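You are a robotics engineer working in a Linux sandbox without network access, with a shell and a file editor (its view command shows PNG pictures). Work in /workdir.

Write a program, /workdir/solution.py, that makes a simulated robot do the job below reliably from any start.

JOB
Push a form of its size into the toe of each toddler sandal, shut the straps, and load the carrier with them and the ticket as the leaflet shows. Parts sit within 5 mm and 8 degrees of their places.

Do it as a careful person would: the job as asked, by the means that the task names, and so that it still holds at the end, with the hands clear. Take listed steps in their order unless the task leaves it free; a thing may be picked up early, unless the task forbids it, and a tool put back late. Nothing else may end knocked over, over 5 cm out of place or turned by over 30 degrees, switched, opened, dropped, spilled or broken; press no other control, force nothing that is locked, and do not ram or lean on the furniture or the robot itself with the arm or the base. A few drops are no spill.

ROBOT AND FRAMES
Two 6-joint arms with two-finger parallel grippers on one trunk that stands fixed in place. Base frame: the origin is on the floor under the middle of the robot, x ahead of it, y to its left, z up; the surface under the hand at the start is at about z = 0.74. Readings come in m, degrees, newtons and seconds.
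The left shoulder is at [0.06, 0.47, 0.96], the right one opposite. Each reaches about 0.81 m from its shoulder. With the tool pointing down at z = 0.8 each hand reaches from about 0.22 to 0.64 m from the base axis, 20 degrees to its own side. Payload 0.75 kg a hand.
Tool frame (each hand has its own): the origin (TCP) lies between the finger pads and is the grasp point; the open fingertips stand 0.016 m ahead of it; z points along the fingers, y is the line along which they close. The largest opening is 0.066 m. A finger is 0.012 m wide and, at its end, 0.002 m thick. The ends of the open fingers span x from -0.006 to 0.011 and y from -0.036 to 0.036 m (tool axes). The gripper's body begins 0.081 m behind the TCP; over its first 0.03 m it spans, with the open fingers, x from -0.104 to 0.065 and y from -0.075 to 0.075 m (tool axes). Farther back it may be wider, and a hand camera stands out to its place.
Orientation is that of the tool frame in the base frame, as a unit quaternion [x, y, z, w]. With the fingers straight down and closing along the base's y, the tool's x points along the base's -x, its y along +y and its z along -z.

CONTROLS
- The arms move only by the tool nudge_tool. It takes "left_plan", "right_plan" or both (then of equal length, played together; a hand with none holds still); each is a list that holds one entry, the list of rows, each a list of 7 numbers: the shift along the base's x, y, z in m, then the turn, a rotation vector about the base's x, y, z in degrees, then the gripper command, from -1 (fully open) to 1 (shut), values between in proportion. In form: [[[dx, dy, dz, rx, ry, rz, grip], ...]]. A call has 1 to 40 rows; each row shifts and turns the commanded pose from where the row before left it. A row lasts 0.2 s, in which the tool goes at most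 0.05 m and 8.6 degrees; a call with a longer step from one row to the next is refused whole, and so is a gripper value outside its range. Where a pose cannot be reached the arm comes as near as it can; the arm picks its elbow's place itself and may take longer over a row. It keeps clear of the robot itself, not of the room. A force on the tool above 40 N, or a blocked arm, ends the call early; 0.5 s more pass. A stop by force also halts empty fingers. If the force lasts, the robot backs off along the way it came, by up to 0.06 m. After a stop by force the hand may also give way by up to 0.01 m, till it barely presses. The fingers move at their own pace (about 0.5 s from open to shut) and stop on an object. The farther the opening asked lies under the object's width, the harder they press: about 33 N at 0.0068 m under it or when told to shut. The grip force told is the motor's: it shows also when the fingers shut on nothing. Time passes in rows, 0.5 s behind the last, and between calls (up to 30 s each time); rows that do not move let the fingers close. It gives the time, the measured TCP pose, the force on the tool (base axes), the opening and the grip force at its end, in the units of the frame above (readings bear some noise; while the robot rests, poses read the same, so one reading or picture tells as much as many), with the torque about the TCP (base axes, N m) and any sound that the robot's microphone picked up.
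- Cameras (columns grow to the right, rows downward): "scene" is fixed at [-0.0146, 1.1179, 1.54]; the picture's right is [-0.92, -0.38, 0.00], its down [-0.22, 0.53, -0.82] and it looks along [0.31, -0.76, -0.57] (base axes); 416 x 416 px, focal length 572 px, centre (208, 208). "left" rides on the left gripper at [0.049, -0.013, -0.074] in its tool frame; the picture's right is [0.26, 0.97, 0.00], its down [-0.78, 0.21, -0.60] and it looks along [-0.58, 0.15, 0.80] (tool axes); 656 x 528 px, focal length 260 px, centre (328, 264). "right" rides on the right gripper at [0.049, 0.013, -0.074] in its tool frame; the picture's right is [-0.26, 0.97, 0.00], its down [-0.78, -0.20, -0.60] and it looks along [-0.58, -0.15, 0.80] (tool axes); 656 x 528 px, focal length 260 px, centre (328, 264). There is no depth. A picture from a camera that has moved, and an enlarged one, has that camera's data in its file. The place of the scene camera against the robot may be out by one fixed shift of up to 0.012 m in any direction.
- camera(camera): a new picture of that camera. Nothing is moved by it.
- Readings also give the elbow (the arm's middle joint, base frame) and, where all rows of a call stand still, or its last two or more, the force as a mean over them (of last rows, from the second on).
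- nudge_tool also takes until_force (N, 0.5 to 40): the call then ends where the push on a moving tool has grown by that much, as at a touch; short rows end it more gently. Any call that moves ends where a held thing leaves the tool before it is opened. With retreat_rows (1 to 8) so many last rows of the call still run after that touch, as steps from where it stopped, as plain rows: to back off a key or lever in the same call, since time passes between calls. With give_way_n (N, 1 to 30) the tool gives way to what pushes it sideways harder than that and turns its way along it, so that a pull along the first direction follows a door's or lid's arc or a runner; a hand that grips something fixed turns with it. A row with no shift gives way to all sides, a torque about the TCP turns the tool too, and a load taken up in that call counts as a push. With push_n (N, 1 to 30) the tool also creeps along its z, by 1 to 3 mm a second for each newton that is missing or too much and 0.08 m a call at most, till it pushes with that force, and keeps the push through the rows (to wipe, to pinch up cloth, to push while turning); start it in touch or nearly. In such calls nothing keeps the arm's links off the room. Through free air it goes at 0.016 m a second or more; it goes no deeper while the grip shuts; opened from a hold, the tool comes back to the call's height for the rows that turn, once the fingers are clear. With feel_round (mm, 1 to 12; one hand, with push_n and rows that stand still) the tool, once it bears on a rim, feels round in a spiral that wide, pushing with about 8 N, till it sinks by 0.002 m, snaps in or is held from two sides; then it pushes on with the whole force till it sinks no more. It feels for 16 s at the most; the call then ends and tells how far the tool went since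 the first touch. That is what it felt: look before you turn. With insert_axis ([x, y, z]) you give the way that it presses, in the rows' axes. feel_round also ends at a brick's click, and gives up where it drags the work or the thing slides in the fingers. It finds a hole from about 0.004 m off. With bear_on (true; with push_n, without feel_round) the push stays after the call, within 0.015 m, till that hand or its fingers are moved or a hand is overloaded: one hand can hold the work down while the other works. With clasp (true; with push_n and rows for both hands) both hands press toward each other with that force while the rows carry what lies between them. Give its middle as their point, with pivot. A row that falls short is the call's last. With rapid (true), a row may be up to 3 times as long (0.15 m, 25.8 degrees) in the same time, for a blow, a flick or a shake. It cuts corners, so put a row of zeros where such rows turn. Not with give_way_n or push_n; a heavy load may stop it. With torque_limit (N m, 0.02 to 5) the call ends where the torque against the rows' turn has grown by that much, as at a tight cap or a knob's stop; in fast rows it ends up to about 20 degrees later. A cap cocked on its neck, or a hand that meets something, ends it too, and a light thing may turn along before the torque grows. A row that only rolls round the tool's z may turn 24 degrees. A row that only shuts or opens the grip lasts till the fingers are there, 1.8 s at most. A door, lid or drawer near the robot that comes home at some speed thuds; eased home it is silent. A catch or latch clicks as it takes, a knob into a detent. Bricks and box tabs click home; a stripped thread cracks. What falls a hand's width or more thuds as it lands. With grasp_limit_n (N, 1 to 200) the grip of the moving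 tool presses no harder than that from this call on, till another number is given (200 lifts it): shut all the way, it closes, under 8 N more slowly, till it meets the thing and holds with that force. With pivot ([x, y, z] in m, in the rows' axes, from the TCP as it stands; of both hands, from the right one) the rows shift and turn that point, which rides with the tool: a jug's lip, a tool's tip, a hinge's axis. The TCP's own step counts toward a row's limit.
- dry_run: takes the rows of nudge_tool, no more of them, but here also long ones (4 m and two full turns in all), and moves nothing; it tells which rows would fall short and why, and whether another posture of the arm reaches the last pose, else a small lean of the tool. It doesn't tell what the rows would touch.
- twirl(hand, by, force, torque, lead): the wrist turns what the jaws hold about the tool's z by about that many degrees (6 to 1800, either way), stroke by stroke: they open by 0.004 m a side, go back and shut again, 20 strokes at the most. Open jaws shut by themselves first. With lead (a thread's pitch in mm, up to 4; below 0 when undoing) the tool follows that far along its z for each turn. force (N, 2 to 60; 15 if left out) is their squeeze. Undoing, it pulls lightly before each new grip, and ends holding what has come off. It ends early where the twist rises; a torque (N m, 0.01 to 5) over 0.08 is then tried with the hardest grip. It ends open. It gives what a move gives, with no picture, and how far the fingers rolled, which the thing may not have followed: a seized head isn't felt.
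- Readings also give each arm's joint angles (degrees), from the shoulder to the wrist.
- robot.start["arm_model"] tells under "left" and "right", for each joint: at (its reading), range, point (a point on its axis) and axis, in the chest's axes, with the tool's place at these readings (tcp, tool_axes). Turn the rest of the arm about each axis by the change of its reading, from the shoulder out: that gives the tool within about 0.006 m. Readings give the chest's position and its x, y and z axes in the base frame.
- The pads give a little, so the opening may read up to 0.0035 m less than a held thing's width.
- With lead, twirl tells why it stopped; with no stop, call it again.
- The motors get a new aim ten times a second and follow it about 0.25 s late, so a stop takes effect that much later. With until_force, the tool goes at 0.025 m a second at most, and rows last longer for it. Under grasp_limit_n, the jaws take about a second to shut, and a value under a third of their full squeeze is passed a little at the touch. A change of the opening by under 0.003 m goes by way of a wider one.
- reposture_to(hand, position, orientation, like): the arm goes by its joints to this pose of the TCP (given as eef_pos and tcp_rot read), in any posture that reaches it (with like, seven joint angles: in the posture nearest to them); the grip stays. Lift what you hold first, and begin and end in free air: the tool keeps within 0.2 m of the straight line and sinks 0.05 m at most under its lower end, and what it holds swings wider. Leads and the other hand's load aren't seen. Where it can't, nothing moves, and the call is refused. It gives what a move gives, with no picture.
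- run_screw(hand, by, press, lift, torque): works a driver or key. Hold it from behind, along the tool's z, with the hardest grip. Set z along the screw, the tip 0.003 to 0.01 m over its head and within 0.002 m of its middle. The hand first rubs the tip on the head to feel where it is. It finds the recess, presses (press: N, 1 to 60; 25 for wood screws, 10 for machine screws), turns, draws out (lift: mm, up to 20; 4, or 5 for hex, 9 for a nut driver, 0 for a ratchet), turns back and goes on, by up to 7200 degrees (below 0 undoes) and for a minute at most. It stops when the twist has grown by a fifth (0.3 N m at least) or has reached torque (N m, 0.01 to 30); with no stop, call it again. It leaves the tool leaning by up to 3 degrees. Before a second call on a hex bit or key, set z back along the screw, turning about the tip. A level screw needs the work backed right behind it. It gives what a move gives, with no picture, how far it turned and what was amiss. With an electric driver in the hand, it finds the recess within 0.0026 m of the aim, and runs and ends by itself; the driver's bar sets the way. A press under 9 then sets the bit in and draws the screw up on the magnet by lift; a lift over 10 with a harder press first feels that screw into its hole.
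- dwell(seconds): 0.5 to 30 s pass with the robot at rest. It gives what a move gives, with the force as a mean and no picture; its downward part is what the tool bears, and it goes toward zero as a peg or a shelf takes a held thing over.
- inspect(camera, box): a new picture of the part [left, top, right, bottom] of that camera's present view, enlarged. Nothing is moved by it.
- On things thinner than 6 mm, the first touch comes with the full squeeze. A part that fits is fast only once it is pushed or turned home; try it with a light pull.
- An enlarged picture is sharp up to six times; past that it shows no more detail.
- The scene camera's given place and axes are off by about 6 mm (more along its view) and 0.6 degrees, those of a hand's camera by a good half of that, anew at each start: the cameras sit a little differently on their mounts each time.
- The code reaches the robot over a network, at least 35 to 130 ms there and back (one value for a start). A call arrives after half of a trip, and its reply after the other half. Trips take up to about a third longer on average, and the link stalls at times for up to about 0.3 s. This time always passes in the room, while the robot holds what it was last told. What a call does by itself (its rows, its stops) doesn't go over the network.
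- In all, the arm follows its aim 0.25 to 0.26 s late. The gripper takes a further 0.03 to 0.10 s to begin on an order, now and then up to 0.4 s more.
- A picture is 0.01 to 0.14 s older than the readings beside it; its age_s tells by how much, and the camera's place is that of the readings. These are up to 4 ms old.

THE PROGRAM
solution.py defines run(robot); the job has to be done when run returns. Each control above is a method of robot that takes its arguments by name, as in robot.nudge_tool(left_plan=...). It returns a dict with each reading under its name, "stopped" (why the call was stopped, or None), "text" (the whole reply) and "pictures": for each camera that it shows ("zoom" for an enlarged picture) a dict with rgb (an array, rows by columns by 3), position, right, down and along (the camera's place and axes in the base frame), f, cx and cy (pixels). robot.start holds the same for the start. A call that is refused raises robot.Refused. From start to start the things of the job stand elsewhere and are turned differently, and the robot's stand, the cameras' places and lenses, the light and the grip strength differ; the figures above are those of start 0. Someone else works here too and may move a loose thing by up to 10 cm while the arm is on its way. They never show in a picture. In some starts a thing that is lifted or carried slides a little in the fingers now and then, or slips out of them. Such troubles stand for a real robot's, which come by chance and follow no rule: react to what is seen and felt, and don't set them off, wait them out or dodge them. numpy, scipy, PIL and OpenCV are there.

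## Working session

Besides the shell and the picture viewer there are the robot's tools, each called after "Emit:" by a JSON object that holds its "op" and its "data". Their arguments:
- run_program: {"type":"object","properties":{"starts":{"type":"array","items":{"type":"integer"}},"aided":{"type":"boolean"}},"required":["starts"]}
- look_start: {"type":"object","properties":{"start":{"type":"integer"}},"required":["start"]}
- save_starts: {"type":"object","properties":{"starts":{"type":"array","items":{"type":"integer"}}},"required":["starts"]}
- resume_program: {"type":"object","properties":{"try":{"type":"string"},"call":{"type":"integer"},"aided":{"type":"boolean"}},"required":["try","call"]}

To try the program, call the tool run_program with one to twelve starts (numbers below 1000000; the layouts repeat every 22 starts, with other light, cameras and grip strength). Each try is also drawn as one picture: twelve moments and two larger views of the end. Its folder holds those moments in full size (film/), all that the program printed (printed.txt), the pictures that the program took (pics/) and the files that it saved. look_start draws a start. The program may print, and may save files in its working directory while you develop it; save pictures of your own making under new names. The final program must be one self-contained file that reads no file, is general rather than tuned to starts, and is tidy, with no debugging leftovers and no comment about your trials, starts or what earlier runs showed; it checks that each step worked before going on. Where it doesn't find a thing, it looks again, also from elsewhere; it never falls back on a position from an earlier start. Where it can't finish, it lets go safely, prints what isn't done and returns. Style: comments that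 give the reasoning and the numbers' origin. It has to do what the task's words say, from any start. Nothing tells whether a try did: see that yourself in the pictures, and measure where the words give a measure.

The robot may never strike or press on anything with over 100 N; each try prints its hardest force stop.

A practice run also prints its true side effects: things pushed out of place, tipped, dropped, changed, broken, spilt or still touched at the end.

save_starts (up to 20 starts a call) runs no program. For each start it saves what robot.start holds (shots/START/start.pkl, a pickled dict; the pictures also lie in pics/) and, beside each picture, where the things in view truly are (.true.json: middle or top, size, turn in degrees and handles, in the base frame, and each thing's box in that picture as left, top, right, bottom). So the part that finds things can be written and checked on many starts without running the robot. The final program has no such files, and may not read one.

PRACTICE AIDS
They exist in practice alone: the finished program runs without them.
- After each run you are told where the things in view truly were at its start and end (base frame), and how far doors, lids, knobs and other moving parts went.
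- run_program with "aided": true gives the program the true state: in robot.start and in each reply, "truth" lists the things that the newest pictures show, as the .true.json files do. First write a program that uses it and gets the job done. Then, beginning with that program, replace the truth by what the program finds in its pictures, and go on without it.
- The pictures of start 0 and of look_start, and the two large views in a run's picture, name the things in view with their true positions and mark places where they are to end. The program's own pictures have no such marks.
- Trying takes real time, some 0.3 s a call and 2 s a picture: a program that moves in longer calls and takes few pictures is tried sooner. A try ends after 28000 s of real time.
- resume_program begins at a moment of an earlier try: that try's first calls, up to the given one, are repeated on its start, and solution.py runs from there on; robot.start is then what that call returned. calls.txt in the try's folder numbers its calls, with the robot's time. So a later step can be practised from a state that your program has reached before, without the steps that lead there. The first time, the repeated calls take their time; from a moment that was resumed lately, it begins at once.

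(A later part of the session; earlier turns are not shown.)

```bash
cd /workdir && cat src/p7*.py
```

```text
# ---------------------------------------------------------------- planning

# Choices are made by cost: 1 is about a 20 degree tilt of the hand, a joint at the end of its range, or 3.5 mm of room.
STOP_COST = 3           # of putting a thing down on the way, to take it up anew
CLEAR_HEIGHT = 0.125    # above the table: over the open straps, which are the tallest things
# The fingers go down behind a form nearly shut. Wider apart (size 24), they cradle its rounded rear and centre it.
ENTRY_OPENING, CRADLE_OPENING = 0.004, 0.024
FORM_ATTITUDES = [(roll * DEG, pitch * DEG) for roll in (16, 9, 0, -7, 22) for pitch in (9, 18, 0)]


def risk(room):
    """The cost of passing something this closely; the hand's scatter is about a millimetre."""
    return 10 * np.exp(-np.maximum(room, -0.01) / (1.5 * MM))


def strain(arm, ways):
    """For each row of poses, a cost for coming near the ends of the working range; infinite beyond them."""
    margin = arm.margin(ways).min(axis=-1)
    return np.where(margin > 0.5 * DEG, np.exp(-margin / (4 * DEG)), np.inf)


def approach(T):
    """The way out from a hold: up till the tips are free, then back along the fingers, so that the camera sees the thing."""
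    return np.stack([T, raised(T, 0.012), raised(T, 0.025), backed(raised(T, 0.025), 0.04)], axis=-3)


def way_out(solid, T, obstacles, axes, rise):
    """Climb from T in small steps, each time stepping aside (along `axes`) to where there is most room.

    Returns the poses and the least room on the way. Backward, it is the way in.
    """
    sidesteps = np.array(list(itertools.product((0, -2, 2, -4, -6), (0, -1, 1), [3.0]))) * MM
    penalty = 0.12 * np.linalg.norm(sidesteps[:, :2], axis=1)
    way, least = [T], solid.room(T, obstacles, 0.012)
    while way[-1][2, 3] < T[2, 3] + rise and least > -2 * MM:
        options = np.repeat(way[-1][None], len(sidesteps), axis=0)
        options[:, :3, 3] += sidesteps @ axes.T
        room = solid.room(options, obstacles, 0.008)
        best = np.argmax(room - penalty)
        way.append(options[best])
        least = min(least, room[best])
    return way, least


def first_touch(solid, T, direction, beads):
    """The pose at which the solid first touches the beads, coming along the direction through T."""
    line = np.array([shifted(T, step * np.asarray(direction)) for step in np.arange(-0.03, 0.02, 0.5 * MM)])
    return line[np.argmin(np.maximum(solid.room(line, beads, 0.003), 0))]


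def spread_out(poses, points):
    """Where the points lie, seen from above, with each of the poses."""
    return points @ poses[:, :2, :3].transpose(0, 2, 1) + poses[:, None, :2, 3]


def within(corners, points, margin):
    """Whether the points lie in the convex hull of the corners, seen from above and widened by the margin."""
    edges = ConvexHull(corners[:, :2]).equations
    return np.all(points[..., :2] @ edges[:, :2].T + edges[:, 2] < margin, axis=-1)


def slants(headings, leans, sides):
    """Hand orientations (from angles in degrees) with their costs."""
    return [(pointing(heading * DEG, lean * DEG, side * DEG), abs(lean - 10) / 50 + abs(side) / 40)
            for heading, lean, side in itertools.product(headings, leans, sides)]


def tip_ways(pose, points, orientations):
    """For each of the (orientation, cost), the poses that lead the fingertips along points of the frame `pose`, and the costs."""
    hands = np.array([tips_at(np.zeros(3), R) for R, _ in orientations])
    return pose @ np.array([frame(point) for point in points]) @ hands[:, None], [cost for _, cost in orientations]


class Planner:
    """Chooses arms, holds and ways, from where the things are believed to be."""

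    def __init__(self, arms):
        self.arms, self.carrier, self.stand, self.ticket = arms, Carrier(), Stand(), Ticket()
        self.sandals = [Sandal(*key) for key in Carrier.pockets]
        self.forms = [Form(sandal.size) for sandal in self.sandals]
        self.load = []                  # what rides on the carrier
        self.leaflet_foot = np.inf
        self.floor = None               # points where things have stood: between them there is surely table

    @property
    def things(self):
        return [thing for thing in [self.carrier, self.stand, self.ticket, *self.sandals, *self.forms] if thing.pose is not None]

    def obstacles(self, *without, near=None):
        found = np.vstack([np.zeros((0, 4))] + [thing.beads for thing in self.things if thing not in without])
        return found if near is None else found[np.linalg.norm(found[:, :3] - near[:3, 3], axis=1) < 0.3]

    def move_carrier(self, pose):
        motion = pose @ inv(self.carrier.pose)
        for thing in [self.carrier] + self.load:
            thing.pose = motion @ thing.pose

    @contextlib.contextmanager
    def supposing(self):
        """Try out changes to the things, and undo them afterward."""
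        before, load = [(thing, dict(vars(thing))) for thing in self.things], list(self.load)
        try:
            yield
        finally:
            self.load = load
            for thing, state in before:
                thing.__dict__ = state

    # -- getting about

    def past_leaflet(self, solid, poses):
        """How far the solid sticks out beyond a plane that leans back by 25 degrees, in front of the leaflet."""
        normal = np.array([1, 0, -np.tan(25 * DEG)])
        levels = normal @ np.asarray(poses)[..., :3, :]
        return (levels[..., :3] @ solid.corners.T).max(axis=-1) + levels[..., 3] - normal @ (self.leaflet_foot, 0, TABLE)

    def overhead(self, arm, solid, T, height):
        """Poses from T up to where the solid is `height` above the table, then back from the leaflet."""
        up = raised(T, max(TABLE + height - solid.lowest(T), 0))
        inward = unit((arm.shoulder - up[:3, 3]) * (1, 1, 0))
        up = next((U for U in (shifted(up, inward * step) for step in (0, 0.01, 0.025, 0.05)) if arm.margin(U) > 0), up)
        return [up, shifted(up, (-max(self.past_leaflet(solid, up) + 0.015, 0), 0, 0))]

    def route(self, arm, solid, goal, obstacles, least_height):
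        """Joint angles up, across and down to the goal, no higher than it takes to pass everything by 20 mm."""
        start = arm.goal
        for height in np.arange(least_height, 0.3, 0.012):
            out, back = (self.overhead(arm, solid, T, height) for T in (start, goal))
            try:
                legs = arm.straight_path(start, out, 0.015), arm.straight_path(goal, [goal] + back, 0.015)
            except Failed:
                continue
            across = arm.joint_path(legs[0][-1], legs[1][-1])
            poses = [arm.tool_pose(q) for q in across]
            if (solid.lowest(poses).min() > TABLE + least_height - 0.005 and self.past_leaflet(solid, poses).max() < 0.005
                    and solid.room(poses, obstacles).min() > 0.02):
                return legs[0] + across + legs[1][-2::-1]
        raise Failed(f"there is no free way for the {arm.name} arm")

    def viewpoints(self, arm, target, distance, headings=range(-180, 180, 15)):
        """Reachable tool poses, high above the things, whose camera sees the target well clear of the fingers.

        Returns the poses and the lines of sight.
        """
        mount, solid = arm.camera_mount(), hand(FULL_OPENING)
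        turns = np.array([R for R, _ in slants(headings, range(-45, 31, 10), range(-30, 31, 10))])
        sights = turns @ mount[:3, :3] @ unit(np.array([0, -0.4, 1]))
        poses = np.array([frame(target - distance * sight - R @ mount[:3, 3], R) for R, sight in zip(turns, sights)])
        usable = ((arm.margin(poses) > 3 * DEG) & (solid.lowest(poses) > TABLE + CLEAR_HEIGHT)
                  & (self.past_leaflet(solid, poses) < -0.015))
        return poses[usable], sights[usable]

    # -- carrying things

    def reach_costs(self, thing, poses):
        """The cost of each arm (second last axis) and hold (last axis) with the thing at the poses, were it alone."""
        holds = poses[..., None, :, :] @ thing.holds
        ways = np.stack([holds, raised(holds, 0.07), approach(holds)[..., -1, :, :]], axis=-3)
        return np.stack([strain(arm, ways) for arm in self.arms], axis=-2) + thing.hold_costs / 2

    def accesses(self, thing, pose, wanted=True):
        """For each arm and hold, the cost of taking the thing up from this pose or putting it down there."""
        costs = np.where(wanted, self.reach_costs(thing, pose), np.inf)
        usable = np.isfinite(costs).any(axis=0)
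        obstacles = np.vstack([self.obstacles(thing, near=pose), thing.at(pose).beads])
        room = hand(thing.approach_opening).room(approach(pose @ thing.holds[usable]), obstacles, 0.012).min(axis=1, initial=1)
        costs[:, usable] += np.where(room > 1.5 * MM, risk(room), np.inf)
        return costs

    def stops(self, thing):
        """Free places to put a thing down on the way, and the room round them."""
        poses = np.array([flat(x, y, yaw * DEG) for x in np.arange(0.24, 0.7, 0.025) for y in np.arange(-0.55, 0.56, 0.025)
                          for yaw in range(0, 360, 30)]) @ frame(-thing.middle * (1, 1, 0))
        feet = spread_out(poses, thing.solid.corners[ConvexHull(thing.solid.corners[:, :2]).vertices])
        on_plate = np.all(np.abs(apply(inv(self.carrier.pose), poses[:, :3, 3])[:, :2]) < PLATE_HALF, axis=1)
        usable = within(self.floor, feet, 0.01).all(axis=1) & (feet[..., 0].max(axis=1) < self.leaflet_foot - 0.02)
        on_top = raised(poses[usable & on_plate], PLATE_TOP)
        poses = poses[usable & ~on_plate]
        room = thing.solid.room(poses, self.obstacles(thing)[::3], 0.04)
        if isinstance(thing, Sandal):       # the carrier's top may be the only free place that both arms reach
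            on_top = on_top[self.stands_level(thing, on_top)]
            others = np.vstack([self.obstacles(thing, self.carrier)[::3], self.carrier.holder_beads])
            poses, room = np.r_[poses, on_top], np.r_[room, thing.solid.room(on_top, others, 0.04)]
        return poses[room > 0.012], room[room > 0.012]

    def stands_level(self, sandal, poses):
        """Whether the plate between the pockets bears the sole for 20 mm on all sides of its middle."""
        sole = box(np.linspace(-70, 70, 21), np.linspace(-28, 28, 7), [0]) * sandal.scale * MM
        points = spread_out(inv(self.carrier.pose) @ poses, sole)
        borne = np.all(np.abs(points) < PLATE_HALF - 0.005, axis=-1)
        for other in self.sandals:
            borne &= ~within(apply(Carrier.pockets[other.size, other.foot], other.parts[0][::2]), points, 0.006)
        reaches = np.where(borne[..., None], sole[:, :2] @ rounded(0, 330, 12, 2).T, 0)
        return reaches.max(axis=1).min(axis=1) > 0.02

    def transfer(self, thing, goals):
        """How to bring the thing to its use, given what each arm and hold costs there.

        Returns the cost, the arm and the hold to take it with, and where to put it down on the way (or None).
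        """
        picks = self.accesses(thing, thing.pose)
        cost, choice, stop = (picks + goals).min(), picks + goals, None
        if cost > picks.min() + goals.min() + STOP_COST:
            stops, room = self.stops(thing)
            extra = STOP_COST + np.linalg.norm(stops[:, :3, 3] - thing.pose[:3, 3], axis=1) + (0.04 - room) / 0.03
            there = self.reach_costs(thing, stops)
            least = (picks + there).min(axis=(1, 2)) + (there + goals).min(axis=(1, 2)) + extra
            for k in np.argsort(least)[:200]:
                if least[k] > cost - 0.2:
                    break
                there = self.accesses(thing, stops[k], np.isfinite(picks) | np.isfinite(goals))
                total = (picks + there).min() + (there + goals).min() + extra[k]
                if total < cost:
                    cost, choice, stop = total, picks + there, stops[k]
        arm, index = np.unravel_index(choice.argmin(), choice.shape)
        return cost, self.arms[arm], thing.holds[index], stop

    def insertion(self, arm, form, sandal, hold, limit=15):
        """The cheapest way to bring a held form into the mouth of the toe: (cost, tool poses from the release upward).

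        The fingers have to pass between the heel wall's posts and the open strap, which takes the hand
        rolled away from the strap or leaning well back. The form is let go 3 mm above the footbed.
        """
        best = limit, None
        solid = hand(form.width + 2 * MM).joined(form.solid, inv(hold))
        obstacles = self.obstacles(form, near=sandal.pose)
        for roll, pitch in FORM_ATTITUDES:
            R = rot(1, pitch) @ rot(0, -sandal.foot * roll)
            height = FOOTBED * sandal.scale * MM + 3 * MM - form.solid.lowest(frame(R=R))
            releases = np.array([sandal.pose @ frame(((nose - FORM_HALF_LENGTH) * sandal.scale * MM, y * MM, height), R) @ hold
                                 for nose in (34, 37, 40, 43) for y in (0, -1.5, 1.5)])
            if arm.margin(releases[0]) < 0 or BODY.lowest(releases[0]) < TABLE + PLATE_TOP + 5 * MM:
                continue
            room = solid.room(releases, obstacles, 0.006)
            fuss = abs(roll) / (20 * DEG) + abs(pitch) / (30 * DEG)
            if 2 * risk(room.max()) + fuss > best[0]:
                continue
            way, room = way_out(solid, releases[room.argmax()], obstacles, sandal.pose[:3, :3], 0.054)
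            cost = 2 * risk(room) + fuss + strain(arm, way[::3] + [raised(way[-1], 0.02)])
            if cost < best[0]:
                best = cost, way
        return best if best[1] else (np.inf, None)

    def insertions(self, form, sandal):
        """For each arm and hold, the cost of the insertion that it allows; those far above the best are left out."""
        costs = np.full((len(self.arms), len(form.holds)), np.inf)
        for index, k in itertools.product(np.argsort(form.hold_costs), range(len(self.arms))):
            limit = min(costs.min() + STOP_COST + 1, 15)
            costs[k, index] = self.insertion(self.arms[k], form, sandal, form.holds[index], limit)[0]
        return costs

    # -- strokes with the fingertips

    def stroke(self, ways, costs, openings, obstacles, onward=(0, 0, 0)):
        """The cheapest of the ways (rows of tool poses, with an opening for each): (cost, arm, poses).

        The arm must also be able to go `onward` from the last pose, and to lift off.
        """
        last = shifted(ways[:, -1:], onward)
        ends = np.concatenate([raised(ways[:, :1], 0.03), ways, last, raised(last, 0.06)], axis=1)
        costs = np.array([strain(arm, ends) for arm in self.arms]) + costs
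        costs[:, BODY.lowest(ways).min(axis=1) < TABLE + PLATE_TOP + 5 * MM] = np.inf
        openings, best = np.broadcast_to(openings, ways.shape[1]), (np.inf, None, None)
        for index in np.argsort(costs.min(axis=0))[:80]:
            if costs[:, index].min() >= best[0]:
                break
            room = min(hand(opening).room(ways[index, openings == opening], obstacles, 0.012).min() for opening in set(openings))
            if (cost := costs[:, index].min() + risk(room)) < best[0]:
                best = cost, self.arms[costs[:, index].argmin()], ways[index]
        return best

    def form_stroke(self, sandal, form):
        """Down between the heel wall and the form (3 poses), a nudge (3), back to open wider (1), and on to home.

        There is only room to go down with the fingers leaning over the form. But so they would bear down on its
        lip and swing it round, so they lean the other way while they nudge it.
        """
        x, y, _ = apply(inv(sandal.pose) @ form.pose, mm(-FORM_HALF_LENGTH, 0, 0) * sandal.scale) / sandal.scale / MM
        x = min(x, -17)
        tips = mm((x - 3, y, 72), (x - 4, y, 53), (x - 6.5, y, 42), (x, y, 39), (x + 8, y, 37), (x + 20, y, 37),
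                  (x + 15, y, 36), *np.linspace((x + 22, y / 2, 35), (6, 0, 35), 3)) * sandal.scale
        ways, costs = [], []
        for turned, entry, lean, side in itertools.product((0, 1), range(-35, 16, 10), range(-15, 36, 10), range(-15, 16, 5)):
            # The finger is a wedge: its two edges slope by 21 and 11 degrees. Leans are taken from its middle line.
            leans = np.r_[[entry] * 3, np.array([0.6, 0.25]) * (entry - lean) + lean, [lean] * 5] + (-5 if turned else 5)
            turns = [rot(0, side * DEG) @ leaning(angle * DEG, turned) for angle in leans]
            ways.append([sandal.pose @ frame(tip - R @ TIP_EDGE[turned], R) for tip, R in zip(tips, turns)])
            costs.append(max(15 - lean, 0) / 10 + abs(lean - entry) / 80 + abs(side) / 10)
        openings = [ENTRY_OPENING] * 6 + [CRADLE_OPENING * sandal.scale] * 4
        costs += risk(hand(ENTRY_OPENING).room(np.array(ways)[:, 2], form.beads, 0.012))
        obstacles = np.vstack([sandal.beads, self.obstacles(form, sandal, near=sandal.pose)])
        obstacles[:len(sandal.body_beads), 3] -= 2 * MM     # a brush against the heel wall only shifts the sandal in its pocket
        return self.stroke(np.array(ways), costs, openings, obstacles)

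    def strap_stroke(self, sandal):
        """Down outside the strap, then round its hinge with it, to just over its crown as it lies shut."""
        arc = [HINGE + radius * np.array([np.cos(angle * DEG), np.sin(angle * DEG)])
               for angle, radius in [(52, 68), (70, 66), (90, 65), (110, 64), (125, 64)]]
        outside = 96 + 0.8 * max(sandal.strap - STRAP_OPEN, 0) / DEG
        line = np.array([(outside, 110), (outside, 74), *arc, (-6, 68)])
        tips = np.c_[np.full(len(line), np.mean(STRAP_EDGES)), line * (-sandal.foot, 1)] * sandal.scale * MM
        obstacles = np.vstack([self.obstacles(sandal, near=sandal.pose), sandal.beads[:len(sandal.body_beads)]])
        return self.stroke(*tip_ways(sandal.pose, tips, slants(range(0, 360, 30), range(-20, 51, 10), range(-30, 31, 10))), 0, obstacles)

    def carrier_stroke(self, shift):
        """Push the carrier at its end by a shift (in its own frame); two open fingers keep it from turning."""
        swept = np.array([self.carrier.pose @ frame(share * shift) @ inv(self.carrier.pose) for share in (0.5, 1)])
        others = self.obstacles(self.carrier, *self.load)
        if min(thing.solid.room(swept @ thing.pose, others).min() for thing in [self.carrier] + self.load) < 0.008:
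            return np.inf, None, None
        edge = -shift / abs(shift[1]) * PLATE_HALF[1] + (0, 0, 0.005)       # in line with the carrier's middle
        clear = mm(0, -np.sign(shift[1]), 0)
        tips = [edge + 22 * clear + (0, 0, z) for z in (0.09, 0.06, 0.035, 0.015, 0)] + [edge + 12 * clear]
        return self.stroke(*tip_ways(self.carrier.pose, tips, slants((-90, 90), range(-40, 46, 5), (-3, 0, 3))), FULL_OPENING,
                           self.obstacles(self.carrier), self.carrier.pose[:3, :3] @ (shift - 10 * clear))

    # -- where the carrier should stand

    def seating_cost(self, sandal):
        goals = self.accesses(sandal, self.carrier.place_of(sandal))
        return goals.min() + max(self.transfer(sandal, goals)[0] - 3 * STOP_COST, 0) if goals.min() < np.inf else np.inf

    def stuffing_cost(self, sandal):
        """The cost of all that is to be done to the sandal once it is in its pocket."""
        with self.supposing():
            sandal.pose = self.carrier.place_of(sandal)
            form = Form(sandal.size, sandal.pose @ frame(mm(-8, 0, FOOTBED * sandal.scale)))
            return self.insertions(form, sandal).min() + self.form_stroke(sandal, form)[0] + self.strap_stroke(sandal)[0]

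    def ticket_plan(self):
        """The cost, the arm, the hold and the ticket's pose in the holder; it may face either way."""
        picks = self.accesses(self.ticket, self.ticket.pose)
        places = [self.carrier.pose @ Carrier.slot @ turn for turn in (np.eye(4), HALF_TURN)]
        costs = np.array([picks + self.accesses(self.ticket, place) for place in places])
        place, arm, index = np.unravel_index(costs.argmin(), costs.shape)
        return costs.min(), self.arms[arm], self.ticket.holds[index], inv(self.carrier.pose) @ places[place]

    def best_shift(self, cost_of, easy):
        """How far to push the carrier along, if the next stage is not easy where it stands.

        Between the arms, the far side of the table is at the very end of their reach.
        """
        best, best_shift = cost_of(), None
        for length, slant, way in itertools.product((25, 50, 75, 100, 130), (0, -0.25, 0.25), (1, -1)) if best > easy else []:
            shift = mm(slant, way, 0) * length
            cost = 1 + 15 * length * MM + 2 * abs(slant)
            if cost + easy / 2 < best and (self.carrier.pose[:3, :3] @ shift)[0] < 0.008:       # not toward the leaflet
                cost += self.carrier_stroke(shift)[0]
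                with self.supposing():
                    self.move_carrier(self.carrier.pose @ frame(shift))
                    if cost + easy / 2 < best and (cost := cost + cost_of()) < best:
                        best, best_shift = cost, shift
        return best_shift
```

```bash
cd /workdir && cat src/p8*.py dev/devlib.py dev/e12.py tr.sh mk.sh
```

```text
# ---------------------------------------------------------------- looking and getting about

# Heading, lean and side tilt (degrees, for the left hand) of the calibration views: spread so that every joint differs.
CALIBRATION_VIEWS = [(0, 10, -20), (-90, 10, 10), (170, -30, 0), (90, -10, -25), (-30, -15, 0)]
# Places (x, y, lean) for the left hand. The fingers hide much of the lower half of the picture, so it
# takes three lookouts to see one half of the table; the other three are for a second look.
LOOKOUTS = [(0.42, 0.09, 14), (0.32, 0.24, 2), (0.42, 0.38, 14)]
OTHER_LOOKOUTS = [(0.47, 0.22, 25), (0.36, 0.5, 8), (0.28, 0.06, 0)]
PARKED = (0.28, 0.46, 0)
FOUND = 0.85        # a score of identify(); things score above 1, and patches of like colour mostly under 0.75


def high_pose(arm, x, y, lean):
    return frame((x, y * arm.side, TABLE + 0.35), pointing(0, lean * DEG))


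class Cell(Planner):
    """The two arms with their cameras, and what they have seen."""

    def __init__(self, robot):
        super().__init__([Arm(robot, "left"), Arm(robot, "right")])
        self.robot, self.active = robot, None
        self.held, self.hold = None, None       # what the active hand holds, and the tool's pose in that thing's frame

    def look(self, arm, target=None, radius=None):
        """A picture of the hand's whole view, or of `radius` round the target."""
        if target is None:
            return View(arm, self.robot.camera(camera=arm.name)["pictures"][arm.name], True)
        wide = self.robot.start["pictures"][arm.name]
        size = np.array(wide["rgb"].shape[1::-1])
        local = apply(inv(arm.camera_pose(arm.joints)), target)
        half = size / 2 * np.clip(1.15 * radius / local[2] * wide["f"] / (size[1] / 2), 1 / 6, 1)
        centre = np.clip(local[:2] / local[2] * wide["f"] + (wide["cx"], wide["cy"]), half, size - half)
        corners = [int(value) for value in np.r_[centre - half, centre + half]]
        return View(arm, self.robot.inspect(camera=arm.name, box=corners)["pictures"]["zoom"], False)

    def travel(self, arm, goal):
        """Bring the hand to the goal. One arm works at a time; the other waits at its own side."""
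        if self.active not in (None, arm):
            self.park()
        self.active = arm
        solid, height = hand(arm.opening), CLEAR_HEIGHT
        if self.held:       # carried low, it falls least far if it slips
            solid, height = solid.joined(self.held.solid, inv(self.hold)), 0.035
        arm.follow(self.route(arm, solid, goal, self.obstacles(self.held), height))

    def park(self):
        if self.active:
            self.travel(self.active, high_pose(self.active, *PARKED))
            self.active = None

    def open_up(self, arm):
        """Lift the empty hand clear of everything and open it fully, which frees the camera's view."""
        if arm is self.active and hand(FULL_OPENING).lowest(arm.goal) < TABLE + CLEAR_HEIGHT:
            arm.move(*self.overhead(arm, hand(FULL_OPENING), arm.goal, CLEAR_HEIGHT))
        if arm.grip > -1:
            arm.set_opening(FULL_OPENING, grasp_limit_n=200)

    def look_round(self, arm, target, directions, radius=None):
        """Pictures of the target, taken as nearly along the directions as the arm can."""
        self.open_up(arm)
        poses, sights = (np.concatenate(found) for found in zip(*(self.viewpoints(arm, target, far) for far in (0.24, 0.29, 0.36))))
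        if not len(poses):
            raise Failed(f"the {arm.name} hand finds no place to look from")
        costs, views = 4 * np.linalg.norm(poses[:, :3, 3] - target, axis=1), []
        for direction in directions:
            way = np.abs(arm.solve(poses) - arm.wanted).max(axis=1)
            best = np.argmin(costs + np.arccos(np.clip(sights @ unit(direction), -1, 1)) + 0.15 * way)
            self.travel(arm, poses[best])
            views.append(self.look(arm, *((target, radius) if radius else ())))
            costs += np.maximum(30 * DEG - np.arccos(np.clip(sights @ sights[best], -1, 1)), 0) * 2       # the next from elsewhere
        return views

    def in_front(self, thing):
        """The parts of the things that may hide this one."""
        return [part for other in self.things if other not in (thing, self.carrier) and gap(other.pose, thing.pose)[0] < thing.radius + 0.15
                for part in other.placed]

    # -- calibration

    def first_sighting(self, arm):
        for place in [LOOKOUTS[0], (0.42, 0.02, 22), (0.36, 0.02, 5), (0.45, 0.2, 20)]:
            arm.swing(high_pose(arm, *place))
            view = self.look(arm)
            carrier = rough_carrier_pose(view)
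            if carrier is None:
                continue
            if self.carrier.pose is not None and abs(wrap(yaw_of(carrier) - yaw_of(self.carrier.pose))) > np.pi / 2:
                carrier = carrier @ HALF_TURN
            fit = fit_plate(view, carrier, (25, 12, 6, 3, 2))
            if fit:
                return view, carrier, fit
        raise Failed("the carrier is not to be seen")

    def calibrate(self):
        """The hands lie degrees off their readings. The carrier's outline, seen from all round, tells by how much."""
        sightings, places, views = [], [], []
        for arm in self.arms:
            arm.errors[:] = 0
            arm.set_opening(FULL_OPENING)
            arm.swing(high_pose(arm, *PARKED))
        for arm in self.arms:
            view, carrier, fit = self.first_sighting(arm)
            places = places or [carrier]
            sightings.append((arm, view.joints, 0, *fit))
            misfit, used = adjust(self.arms, sightings, places), 0
            for heading, lean, side in CALIBRATION_VIEWS:
                self.carrier.pose = places[0]
                self.leaflet_foot = self.carrier.beads[:, 0].max() + 0.015
                wish = frame(R=pointing(heading * arm.side * DEG, lean * DEG, side * arm.side * DEG))
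                options = [(gap(T, wish)[1] + 2 * aside, T) for aside in (0, 0.06, 0.12) for T in self.viewpoints(
                    arm, places[0][:3, 3] + (0, aside * arm.side, 0), 0.3, (heading + np.arange(-40, 41, 20)) * arm.side)[0]]
                if not options:
                    continue
                arm.swing(min(options, key=lambda option: option[0])[1])
                close = self.look(arm)
                fit = fit_plate(close, places[0], (30, 15, 8, 4, 2))
                if fit:
                    views.append(close)
                    sightings.append((arm, close.joints, 0, *fit))
                    misfit, used = adjust(self.arms, sightings, places), used + 1
            arm.swing(high_pose(arm, *PARKED))
            if used < 4 or misfit.max() > 4:
                raise Failed("the views of the carrier do not agree")
        # The plate's outline is the same either way round; the white ticket holder tells which it is.
        rim = self.carrier.at(np.eye(4)).holder_beads[:, :3]
        for view in views:
            view.pose = view.arm.camera_pose(view.joints)
        self.carrier.pose = max(places[0], places[0] @ HALF_TURN,
                                key=lambda T: is_table(self.carrier.at(T).colours_in(views, rim)).mean())

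    # -- finding things

    def track_carrier(self, views):
        """Follow the carrier, and its load with it, to where the views show it."""
        carrier = self.carrier
        for slack in 0, 0.12:
            with self.supposing():
                if slack:
                    guesses = [carrier.at(carrier.pose @ frame(R=rot(2, turn * DEG))) for turn in range(-40, 41, 4)]
                    self.move_carrier(search(views, guesses, slack)[0][1].pose)
                pose, share, length = fit_outline(views, carrier, (14, 8, 4, 2), hiding=self.in_front(carrier))
            if share > 0.6 and length > 0.25:
                return self.move_carrier(pose)
        raise Failed("the carrier is not where it was")

    def support(self, place):
        """The height of what a thing stands on at this place (x, y)."""
        return TABLE + 0.01 * bool(np.all(np.abs(apply(inv(self.carrier.pose), (*place, TABLE))[:2]) < PLATE_HALF))

    def find(self, wanted, views):
        """Give each of the wanted things, which are alike in colour, its place; None where there is none for it."""
        kinds, places, spots = list({thing.name: thing for thing in wanted}.values()), [], []
        loaded = [apply(thing.pose, thing.parts[0]) for thing in self.load if isinstance(thing, Sandal)]
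        for view in views:
            for place in blobs(view, kinds[0]):
                if all(np.linalg.norm(place - other) > 0.03 for other in places) and not any(within(sole, place, 0) for sole in loaded):
                    places.append(place)
        found = [identify(views, kinds, flat(*place, 0, self.support(place) + kinds[0].rest)) for place in places]
        for options in sorted(filter(None, found), key=lambda options: -options[0][0]):
            if all(gap(options[0][1].pose, other[0][1].pose)[0] > 0.04 for other in spots):
                spots.append(options)
        best = [[max((option for option in options if option[1].name == thing.name), key=lambda option: option[0], default=(0, thing))
                 for options in spots] for thing in wanted]
        # The spare forms lie beyond the leaflet's foot.
        scores = np.array([[score and score - 5 * max(seen.pose[0, 3] - self.leaflet_foot - 0.08 * (seen.name == "ticket"), 0)
                            for score, seen in row] for row in best])
        for thing in wanted:
            thing.pose = None
        for row, column in zip(*linear_sum_assignment(scores, maximize=True)):
            if scores[row, column] > FOUND:
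                wanted[row].pose = best[row][column][1].pose

    def survey(self):
        """Look over the whole table and find all that is not on the carrier yet."""
        groups = [[thing for thing in group if thing not in self.load]
                  for group in (self.sandals[:2], self.sandals[2:], self.forms, [self.ticket])]
        views = []
        for lookouts in LOOKOUTS, OTHER_LOOKOUTS:
            for arm in sorted(self.arms, key=lambda arm: arm is not self.active):
                self.open_up(arm)
                for place in lookouts:
                    self.travel(arm, high_pose(arm, *place))
                    views.append(self.look(arm))
            self.track_carrier(views)
            for group in filter(None, groups):
                self.find(group, views)
            groups = [group for group in groups if any(thing.pose is None for thing in group)]
            if not groups:
                break
        if self.ticket.pose is not None and self.ticket not in self.load:
            self.stand.pose = raised(self.ticket.pose, -Ticket.rest)
        if self.floor is None:
            self.floor = np.vstack([thing.beads for thing in self.things if thing not in (self.stand, self.ticket)])


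import pickle,os,time,traceback,sys
np.set_printoptions(precision=4,suppress=True,linewidth=160)
LOG=[]; LAGS=[]; OUT=[]; ROBOT=[None]
def ps(T): return 'None' if T is None else '(%.1f %.1f %.1f | y%.1f p%.1f r%.1f)'%(*(T[:3,3]*1e3),*Rotation.from_matrix(T[:3,:3]).as_euler('ZYX',degrees=True))
def pos(x,y,z): return np.array([x,y,z])*MM
def note(*a):
    if ROBOT[0]: OUT.append('%4d/%3d '%(ROBOT[0].n,len(LOG)-1)+' '.join(map(str,a)))
def callers(k,n=2,skip=('traced','<listcomp>','<genexpr>','look','look_round','vinit')):
    f=sys._getframe(k); out=[]
    while f and len(out)<n:
        if f.f_code.co_name not in skip: out.append(f.f_code.co_name)
        f=f.f_back
    return '<'.join(out)
_vinit=View.__init__
def vinit(self,arm,picture,wide):
    _vinit(self,arm,picture,wide)
    if getattr(arm.robot,'counting',0):
        pic=dict(picture); pic['rgb']=cv2.imencode('.png',picture['rgb'])[1]
        self.log=dict(tag=callers(2),n=arm.robot.n,arm=arm.name,pic=pic,joints=self.joints,opening=arm.opening,pose=self.pose,errors=arm.errors.copy(),mount=arm.mount,shoulder=arm.shoulder,truth=arm.robot.truth,wide=wide,white=np.median(arm.whites,axis=0)); LOG.append(self.log)
View.__init__=vinit
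_fit=fit_outline
def fit_outline(views,thing,reaches,freedom=ON_TABLE,about=None,hiding=()):
    pose=thing.pose; r=_fit(views,thing,reaches,freedom,about,hiding); c=callers(2)
    if ROBOT[0] and not c.startswith('identify') and 'refine' not in callers(2,1,()):
        note('   fit',c,thing.name,'d',ps(inv(pose)@r[0]),'share %.2f len %.2f'%r[1:])
        for v in views: v.log.setdefault('ov',[]).extend(apply(r[0],p) for p in thing.parts); v.log.setdefault('fits',[]).append((thing.name,pose,r,hiding,freedom,about,len(LOG)-1,c))
    return r
_refine=refine; _last=[]
def refine(views,thing,freedom=ON_TABLE,about=None,hiding=()):
    r=_refine(views,thing,freedom,about,hiding); _last.append((r[0],r[1].pose,hiding)); return r
_sight=Job.sight
def sight(self,thing,views,freedom=ON_TABLE):
    p0=thing.pose; _last.clear()
    try: return _sight(self,thing,views,freedom)
    finally:
        if ROBOT[0] and _last:
            sc,p,hiding=max(_last,key=lambda e:e[0]); c=callers(2,1); note('   sight',c,thing.name,'d',ps(inv(p0)@p),'score',*['%.2f'%e[0] for e in _last])
            for v in views: v.log.setdefault('ov',[]).extend(apply(p,q) for q in thing.parts); v.log.setdefault('fits',[]).append((thing.name,p0,(p,sc,0),hiding,freedom,None,len(LOG)-1,c))
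Job.sight=sight
def save(**kw):
    pickle.dump(dict(log=LOG,lags=LAGS,**kw),open('log.pkl','wb')); open('trace.txt','w').write('\n'.join(OUT)+'\n')
class Counting:
    counting=1
    def __init__(s,robot,n=0): s.__dict__.update(r=robot,n=n,start=robot.start,Refused=robot.Refused,truth=None); ROBOT[0]=s
    def __getattr__(s,k):
        if k.startswith('__'): raise AttributeError(k)
        f=getattr(s.r,k)
        def g(*a,**kw):
            s.n+=1; r=f(*a,**kw)
            if r.get('pictures'): s.truth=r.get('truth')
            for l in r['text'].split('\n'):
                if 'heard' in l: note('   SOUND',l[:80])
            if r.get('stopped'): note('   STOP',r['stopped'])
            return r
        return g
def brief(x):
    if isinstance(x,(Thing,Arm)): return x.name
    if isinstance(x,np.ndarray): return ps(x) if x.shape==(4,4) else str((x*1e3).round()) if x.size<4 else '..'
    if isinstance(x,(float,np.floating)): return '%.4f'%x
    if isinstance(x,(list,tuple)): return '[%s]'%','.join(map(brief,x)) if len(x)<5 else '..'
    return str(x)[:20]
def trace(cls,name,result=False):
    f=getattr(cls,name)
    def traced(self,*a,**kw):
        if not result: note(name,*map(brief,a))
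        r=f(self,*a,**kw)
        if result: note(' ',name,brief(a[0]) if a else '','->',brief(r))
        return r
    traced.__name__=name; setattr(cls,name,traced)
for _n in 'survey seat insert_form push_form shut_strap load_ticket slot_in restore_carrier pick put_down push_carrier recover'.split(): trace(Job,_n)
_sf=Job.sight_form
def sight_form(self,s):
    form=s.form
    try: return _sf(self,s)
    finally:
        if len(_last)>2:
            sc,p,hiding=max(_last[2:],key=lambda e:e[0]); T=[t for t in self.robot.truth or [] if 'toe form' in t['name'] and np.linalg.norm(np.subtract(t['centre'],s.pose[:3,3]))<.08]
            S=[t for t in self.robot.truth or [] if t['name'].endswith('toddler sandal') and np.linalg.norm(np.subtract(t['centre'],s.pose[:3,3]))<.05]
            tr=''
            if T and S: d=rot(2,-(S[0]['yaw']+90)*DEG)@np.subtract(T[0]['centre'],S[0]['centre'])*1e3; tr='true (%.1f %.1f %.1f) y%d tilt %d'%(d[0]-7*s.scale,d[1],d[2],T[0]['yaw']-S[0]['yaw'],T[0]['tilt'])
            note('   form',ps(inv(s.pose)@p),'score',*['%.2f'%e[0] for e in _last[2:]],tr)
            for l in LOG[-2:]: l.setdefault('ov',[]).extend(apply(p,q) for q in form.parts); l.setdefault('fits',[]).append((form.name,p,(p,sc,0),hiding,ON_TABLE,None,len(LOG)-1,'form'))
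Job.sight_form=sight_form
for _n in 'is_seated'.split(): trace(Job,_n,True)
_follow=Arm.follow
def follow(self,path,free=True,band=1.0):
    trim=0.; q0=self.joints.copy(); _follow(self,path,free,band); d=difference(self.pose,self.goal)
    LAGS.append(dict(n=self.robot.n,arm=self.name,tag=callers(3,2),q0=q0,path=np.array(path),q=self.joints.copy(),slack=self.slack.copy(),free=free,trim=trim,d=d,stick=self.stick.copy(),op=self.opening,grip=self.grip,lead=self.lead(self.wanted)+trim,command=self.command))
    if np.linalg.norm(d[:3])>.003 or not(free or np.any(trim)): note('   lag',callers(3,2),(d[:3]*1e3).round(1),(d[3:]/DEG).round(1),'op',self.opening)
Arm.follow=follow
_chk=Job.check_grip
def check_grip(self,arm): note('   grip',arm.opening); _chk(self,arm)
Job.check_grip=check_grip
_seated=Job.is_seated
def is_seated(self,s): note('   off',ps(inv(self.carrier.place_of(s))@s.pose)); return _seated(self,s)
Job.is_seated=is_seated
_sa=Sandal.strap_angle
def strap_angle(self,views):
    a=_sa(self,views)
    if ROBOT[0]: note('   strap %.0f'%(a/DEG),[t['now'] for t in ROBOT[0].truth or [] if 'strap' in t['name'] and ('left' in t['name'])==(self.foot>0) and ('pink' in t['name'])==(self.size==24)])
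    return a
Sandal.strap_angle=strap_angle
class _P(pickle.Pickler):
    def persistent_id(s,o):
        if isinstance(o,Counting): return 'robot'
        if (isinstance(o,type) or callable(o)) and globals().get(getattr(o,'__name__',None)) is o and getattr(o,'__module__',0)==Arm.__module__: return 'c:'+o.__name__
def checkpoint(robot,state,tag=''):
    for a in state[0].arms: a.reply={k:v for k,v in a.reply.items() if k!='pictures'}
    with open(f'ck{robot.n}.pkl','wb') as f: _P(f).dump((robot.start,state))
    note('CHECKPOINT',robot.n,tag)
def restore(robot,run,n):
    class U(pickle.Unpickler):
        def persistent_load(s,k): return robot if k=='robot' else globals()[k[2:]]
    robot.n=n; robot.start,state=U(open(f'/workdir/runs/{run}/ck{n}.pkl','rb')).load(); return state
def true_form(j,arm,s,tag):
    j.look(arm); tr=j.robot.truth or []
    T=sorted([t for t in tr if 'toe form' in t['name']],key=lambda t:np.linalg.norm(np.subtract(t['centre'],s.pose[:3,3])))
    S=[t for t in tr if t['name'].endswith('toddler sandal') and np.linalg.norm(np.subtract(t['centre'],s.pose[:3,3]))<.05]
    if T and S:
        d=rot(2,-(S[0]['yaw']+90)*DEG)@np.subtract(T[0]['centre'],S[0]['centre'])*1e3
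        note('   TRUE',tag,'(%.1f %.1f %.1f) y%d tilt %d'%(d[0]-7*s.scale,d[1],d[2],T[0]['yaw']-S[0]['yaw'],T[0]['tilt']),'tool',ps(inv(s.pose)@arm.pose),'op',arm.opening)
RESUME=None
MOST_TRIES=3
def run(robot):
    robot=Counting(robot); t=time.process_time(); j=None; tries=collections.Counter()
    try:
        if RESUME:
            j,_=restore(robot,*RESUME)
        else:
            j=Job(robot)
            j.calibrate(); j.survey()
            for th in j.things: note(th.name,ps(th.pose))
        fails=0
        while entry := next((entry for entry in j.due() if tries[entry[0]] < MOST_TRIES), None):
            aim, step, *things = entry
            checkpoint(robot,(j,0),aim); tries[aim] += 1
            try: step(*things)
            except Failed as failure:
                print(f"{robot.n} {aim}: {failure}."); note('FAIL',failure); fails+=1
                if fails>4: break
                j.recover()
        j.open_up(j.active); j.park()
        print('left',[e[0] for e in j.due()],{k:v for k,v in tries.items() if v>1})
    except Exception as e: print('FAILED',repr(e)); note(traceback.format_exc())
    finally: print('calls',robot.n,'pics',len(LOG),'cpu %.0f'%(time.process_time()-t)); save(errors=[a.errors for a in j.arms],carrier=j.carrier.pose)
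#!/bin/bash
# tr.sh RUN [from-call] [to-call]
awk -v n=${2:-0} -v m=${3:-99999} -F/ '$1+0>=n && $1+0<=m' /workdir/runs/$1/trace.txt | sed -n '/^ *[0-9]*\/ *-\?[0-9]* /p' | grep -vE "grip 0.00|push_carrier None|survey$|recover$|lag (open_up|park|survey|sight_form|examine|pick<fetch|let_go|move<pick|calibrate|first)|track_carrier<(examine|survey) carrier d .-?0\.. -?0|is_seated.*True" | cut -c1-150 | sed -e 's/ | / /g; s/-0\.0\b/0/g; s/\b0\.0\b/0/g; s/ p0 r0//; s/ p-\?0\.0 r-\?0\.0//; s/  */ /g; s/CHECKPOINT [0-9]*/##/' | uniq
#!/bin/bash
cd /workdir; cat src/p*.py dev/devlib.py dev/$1.py > solution.py; cat src/p*.py dev/devlib.py > dev/lib.py; python3 -m py_compile solution.py
```

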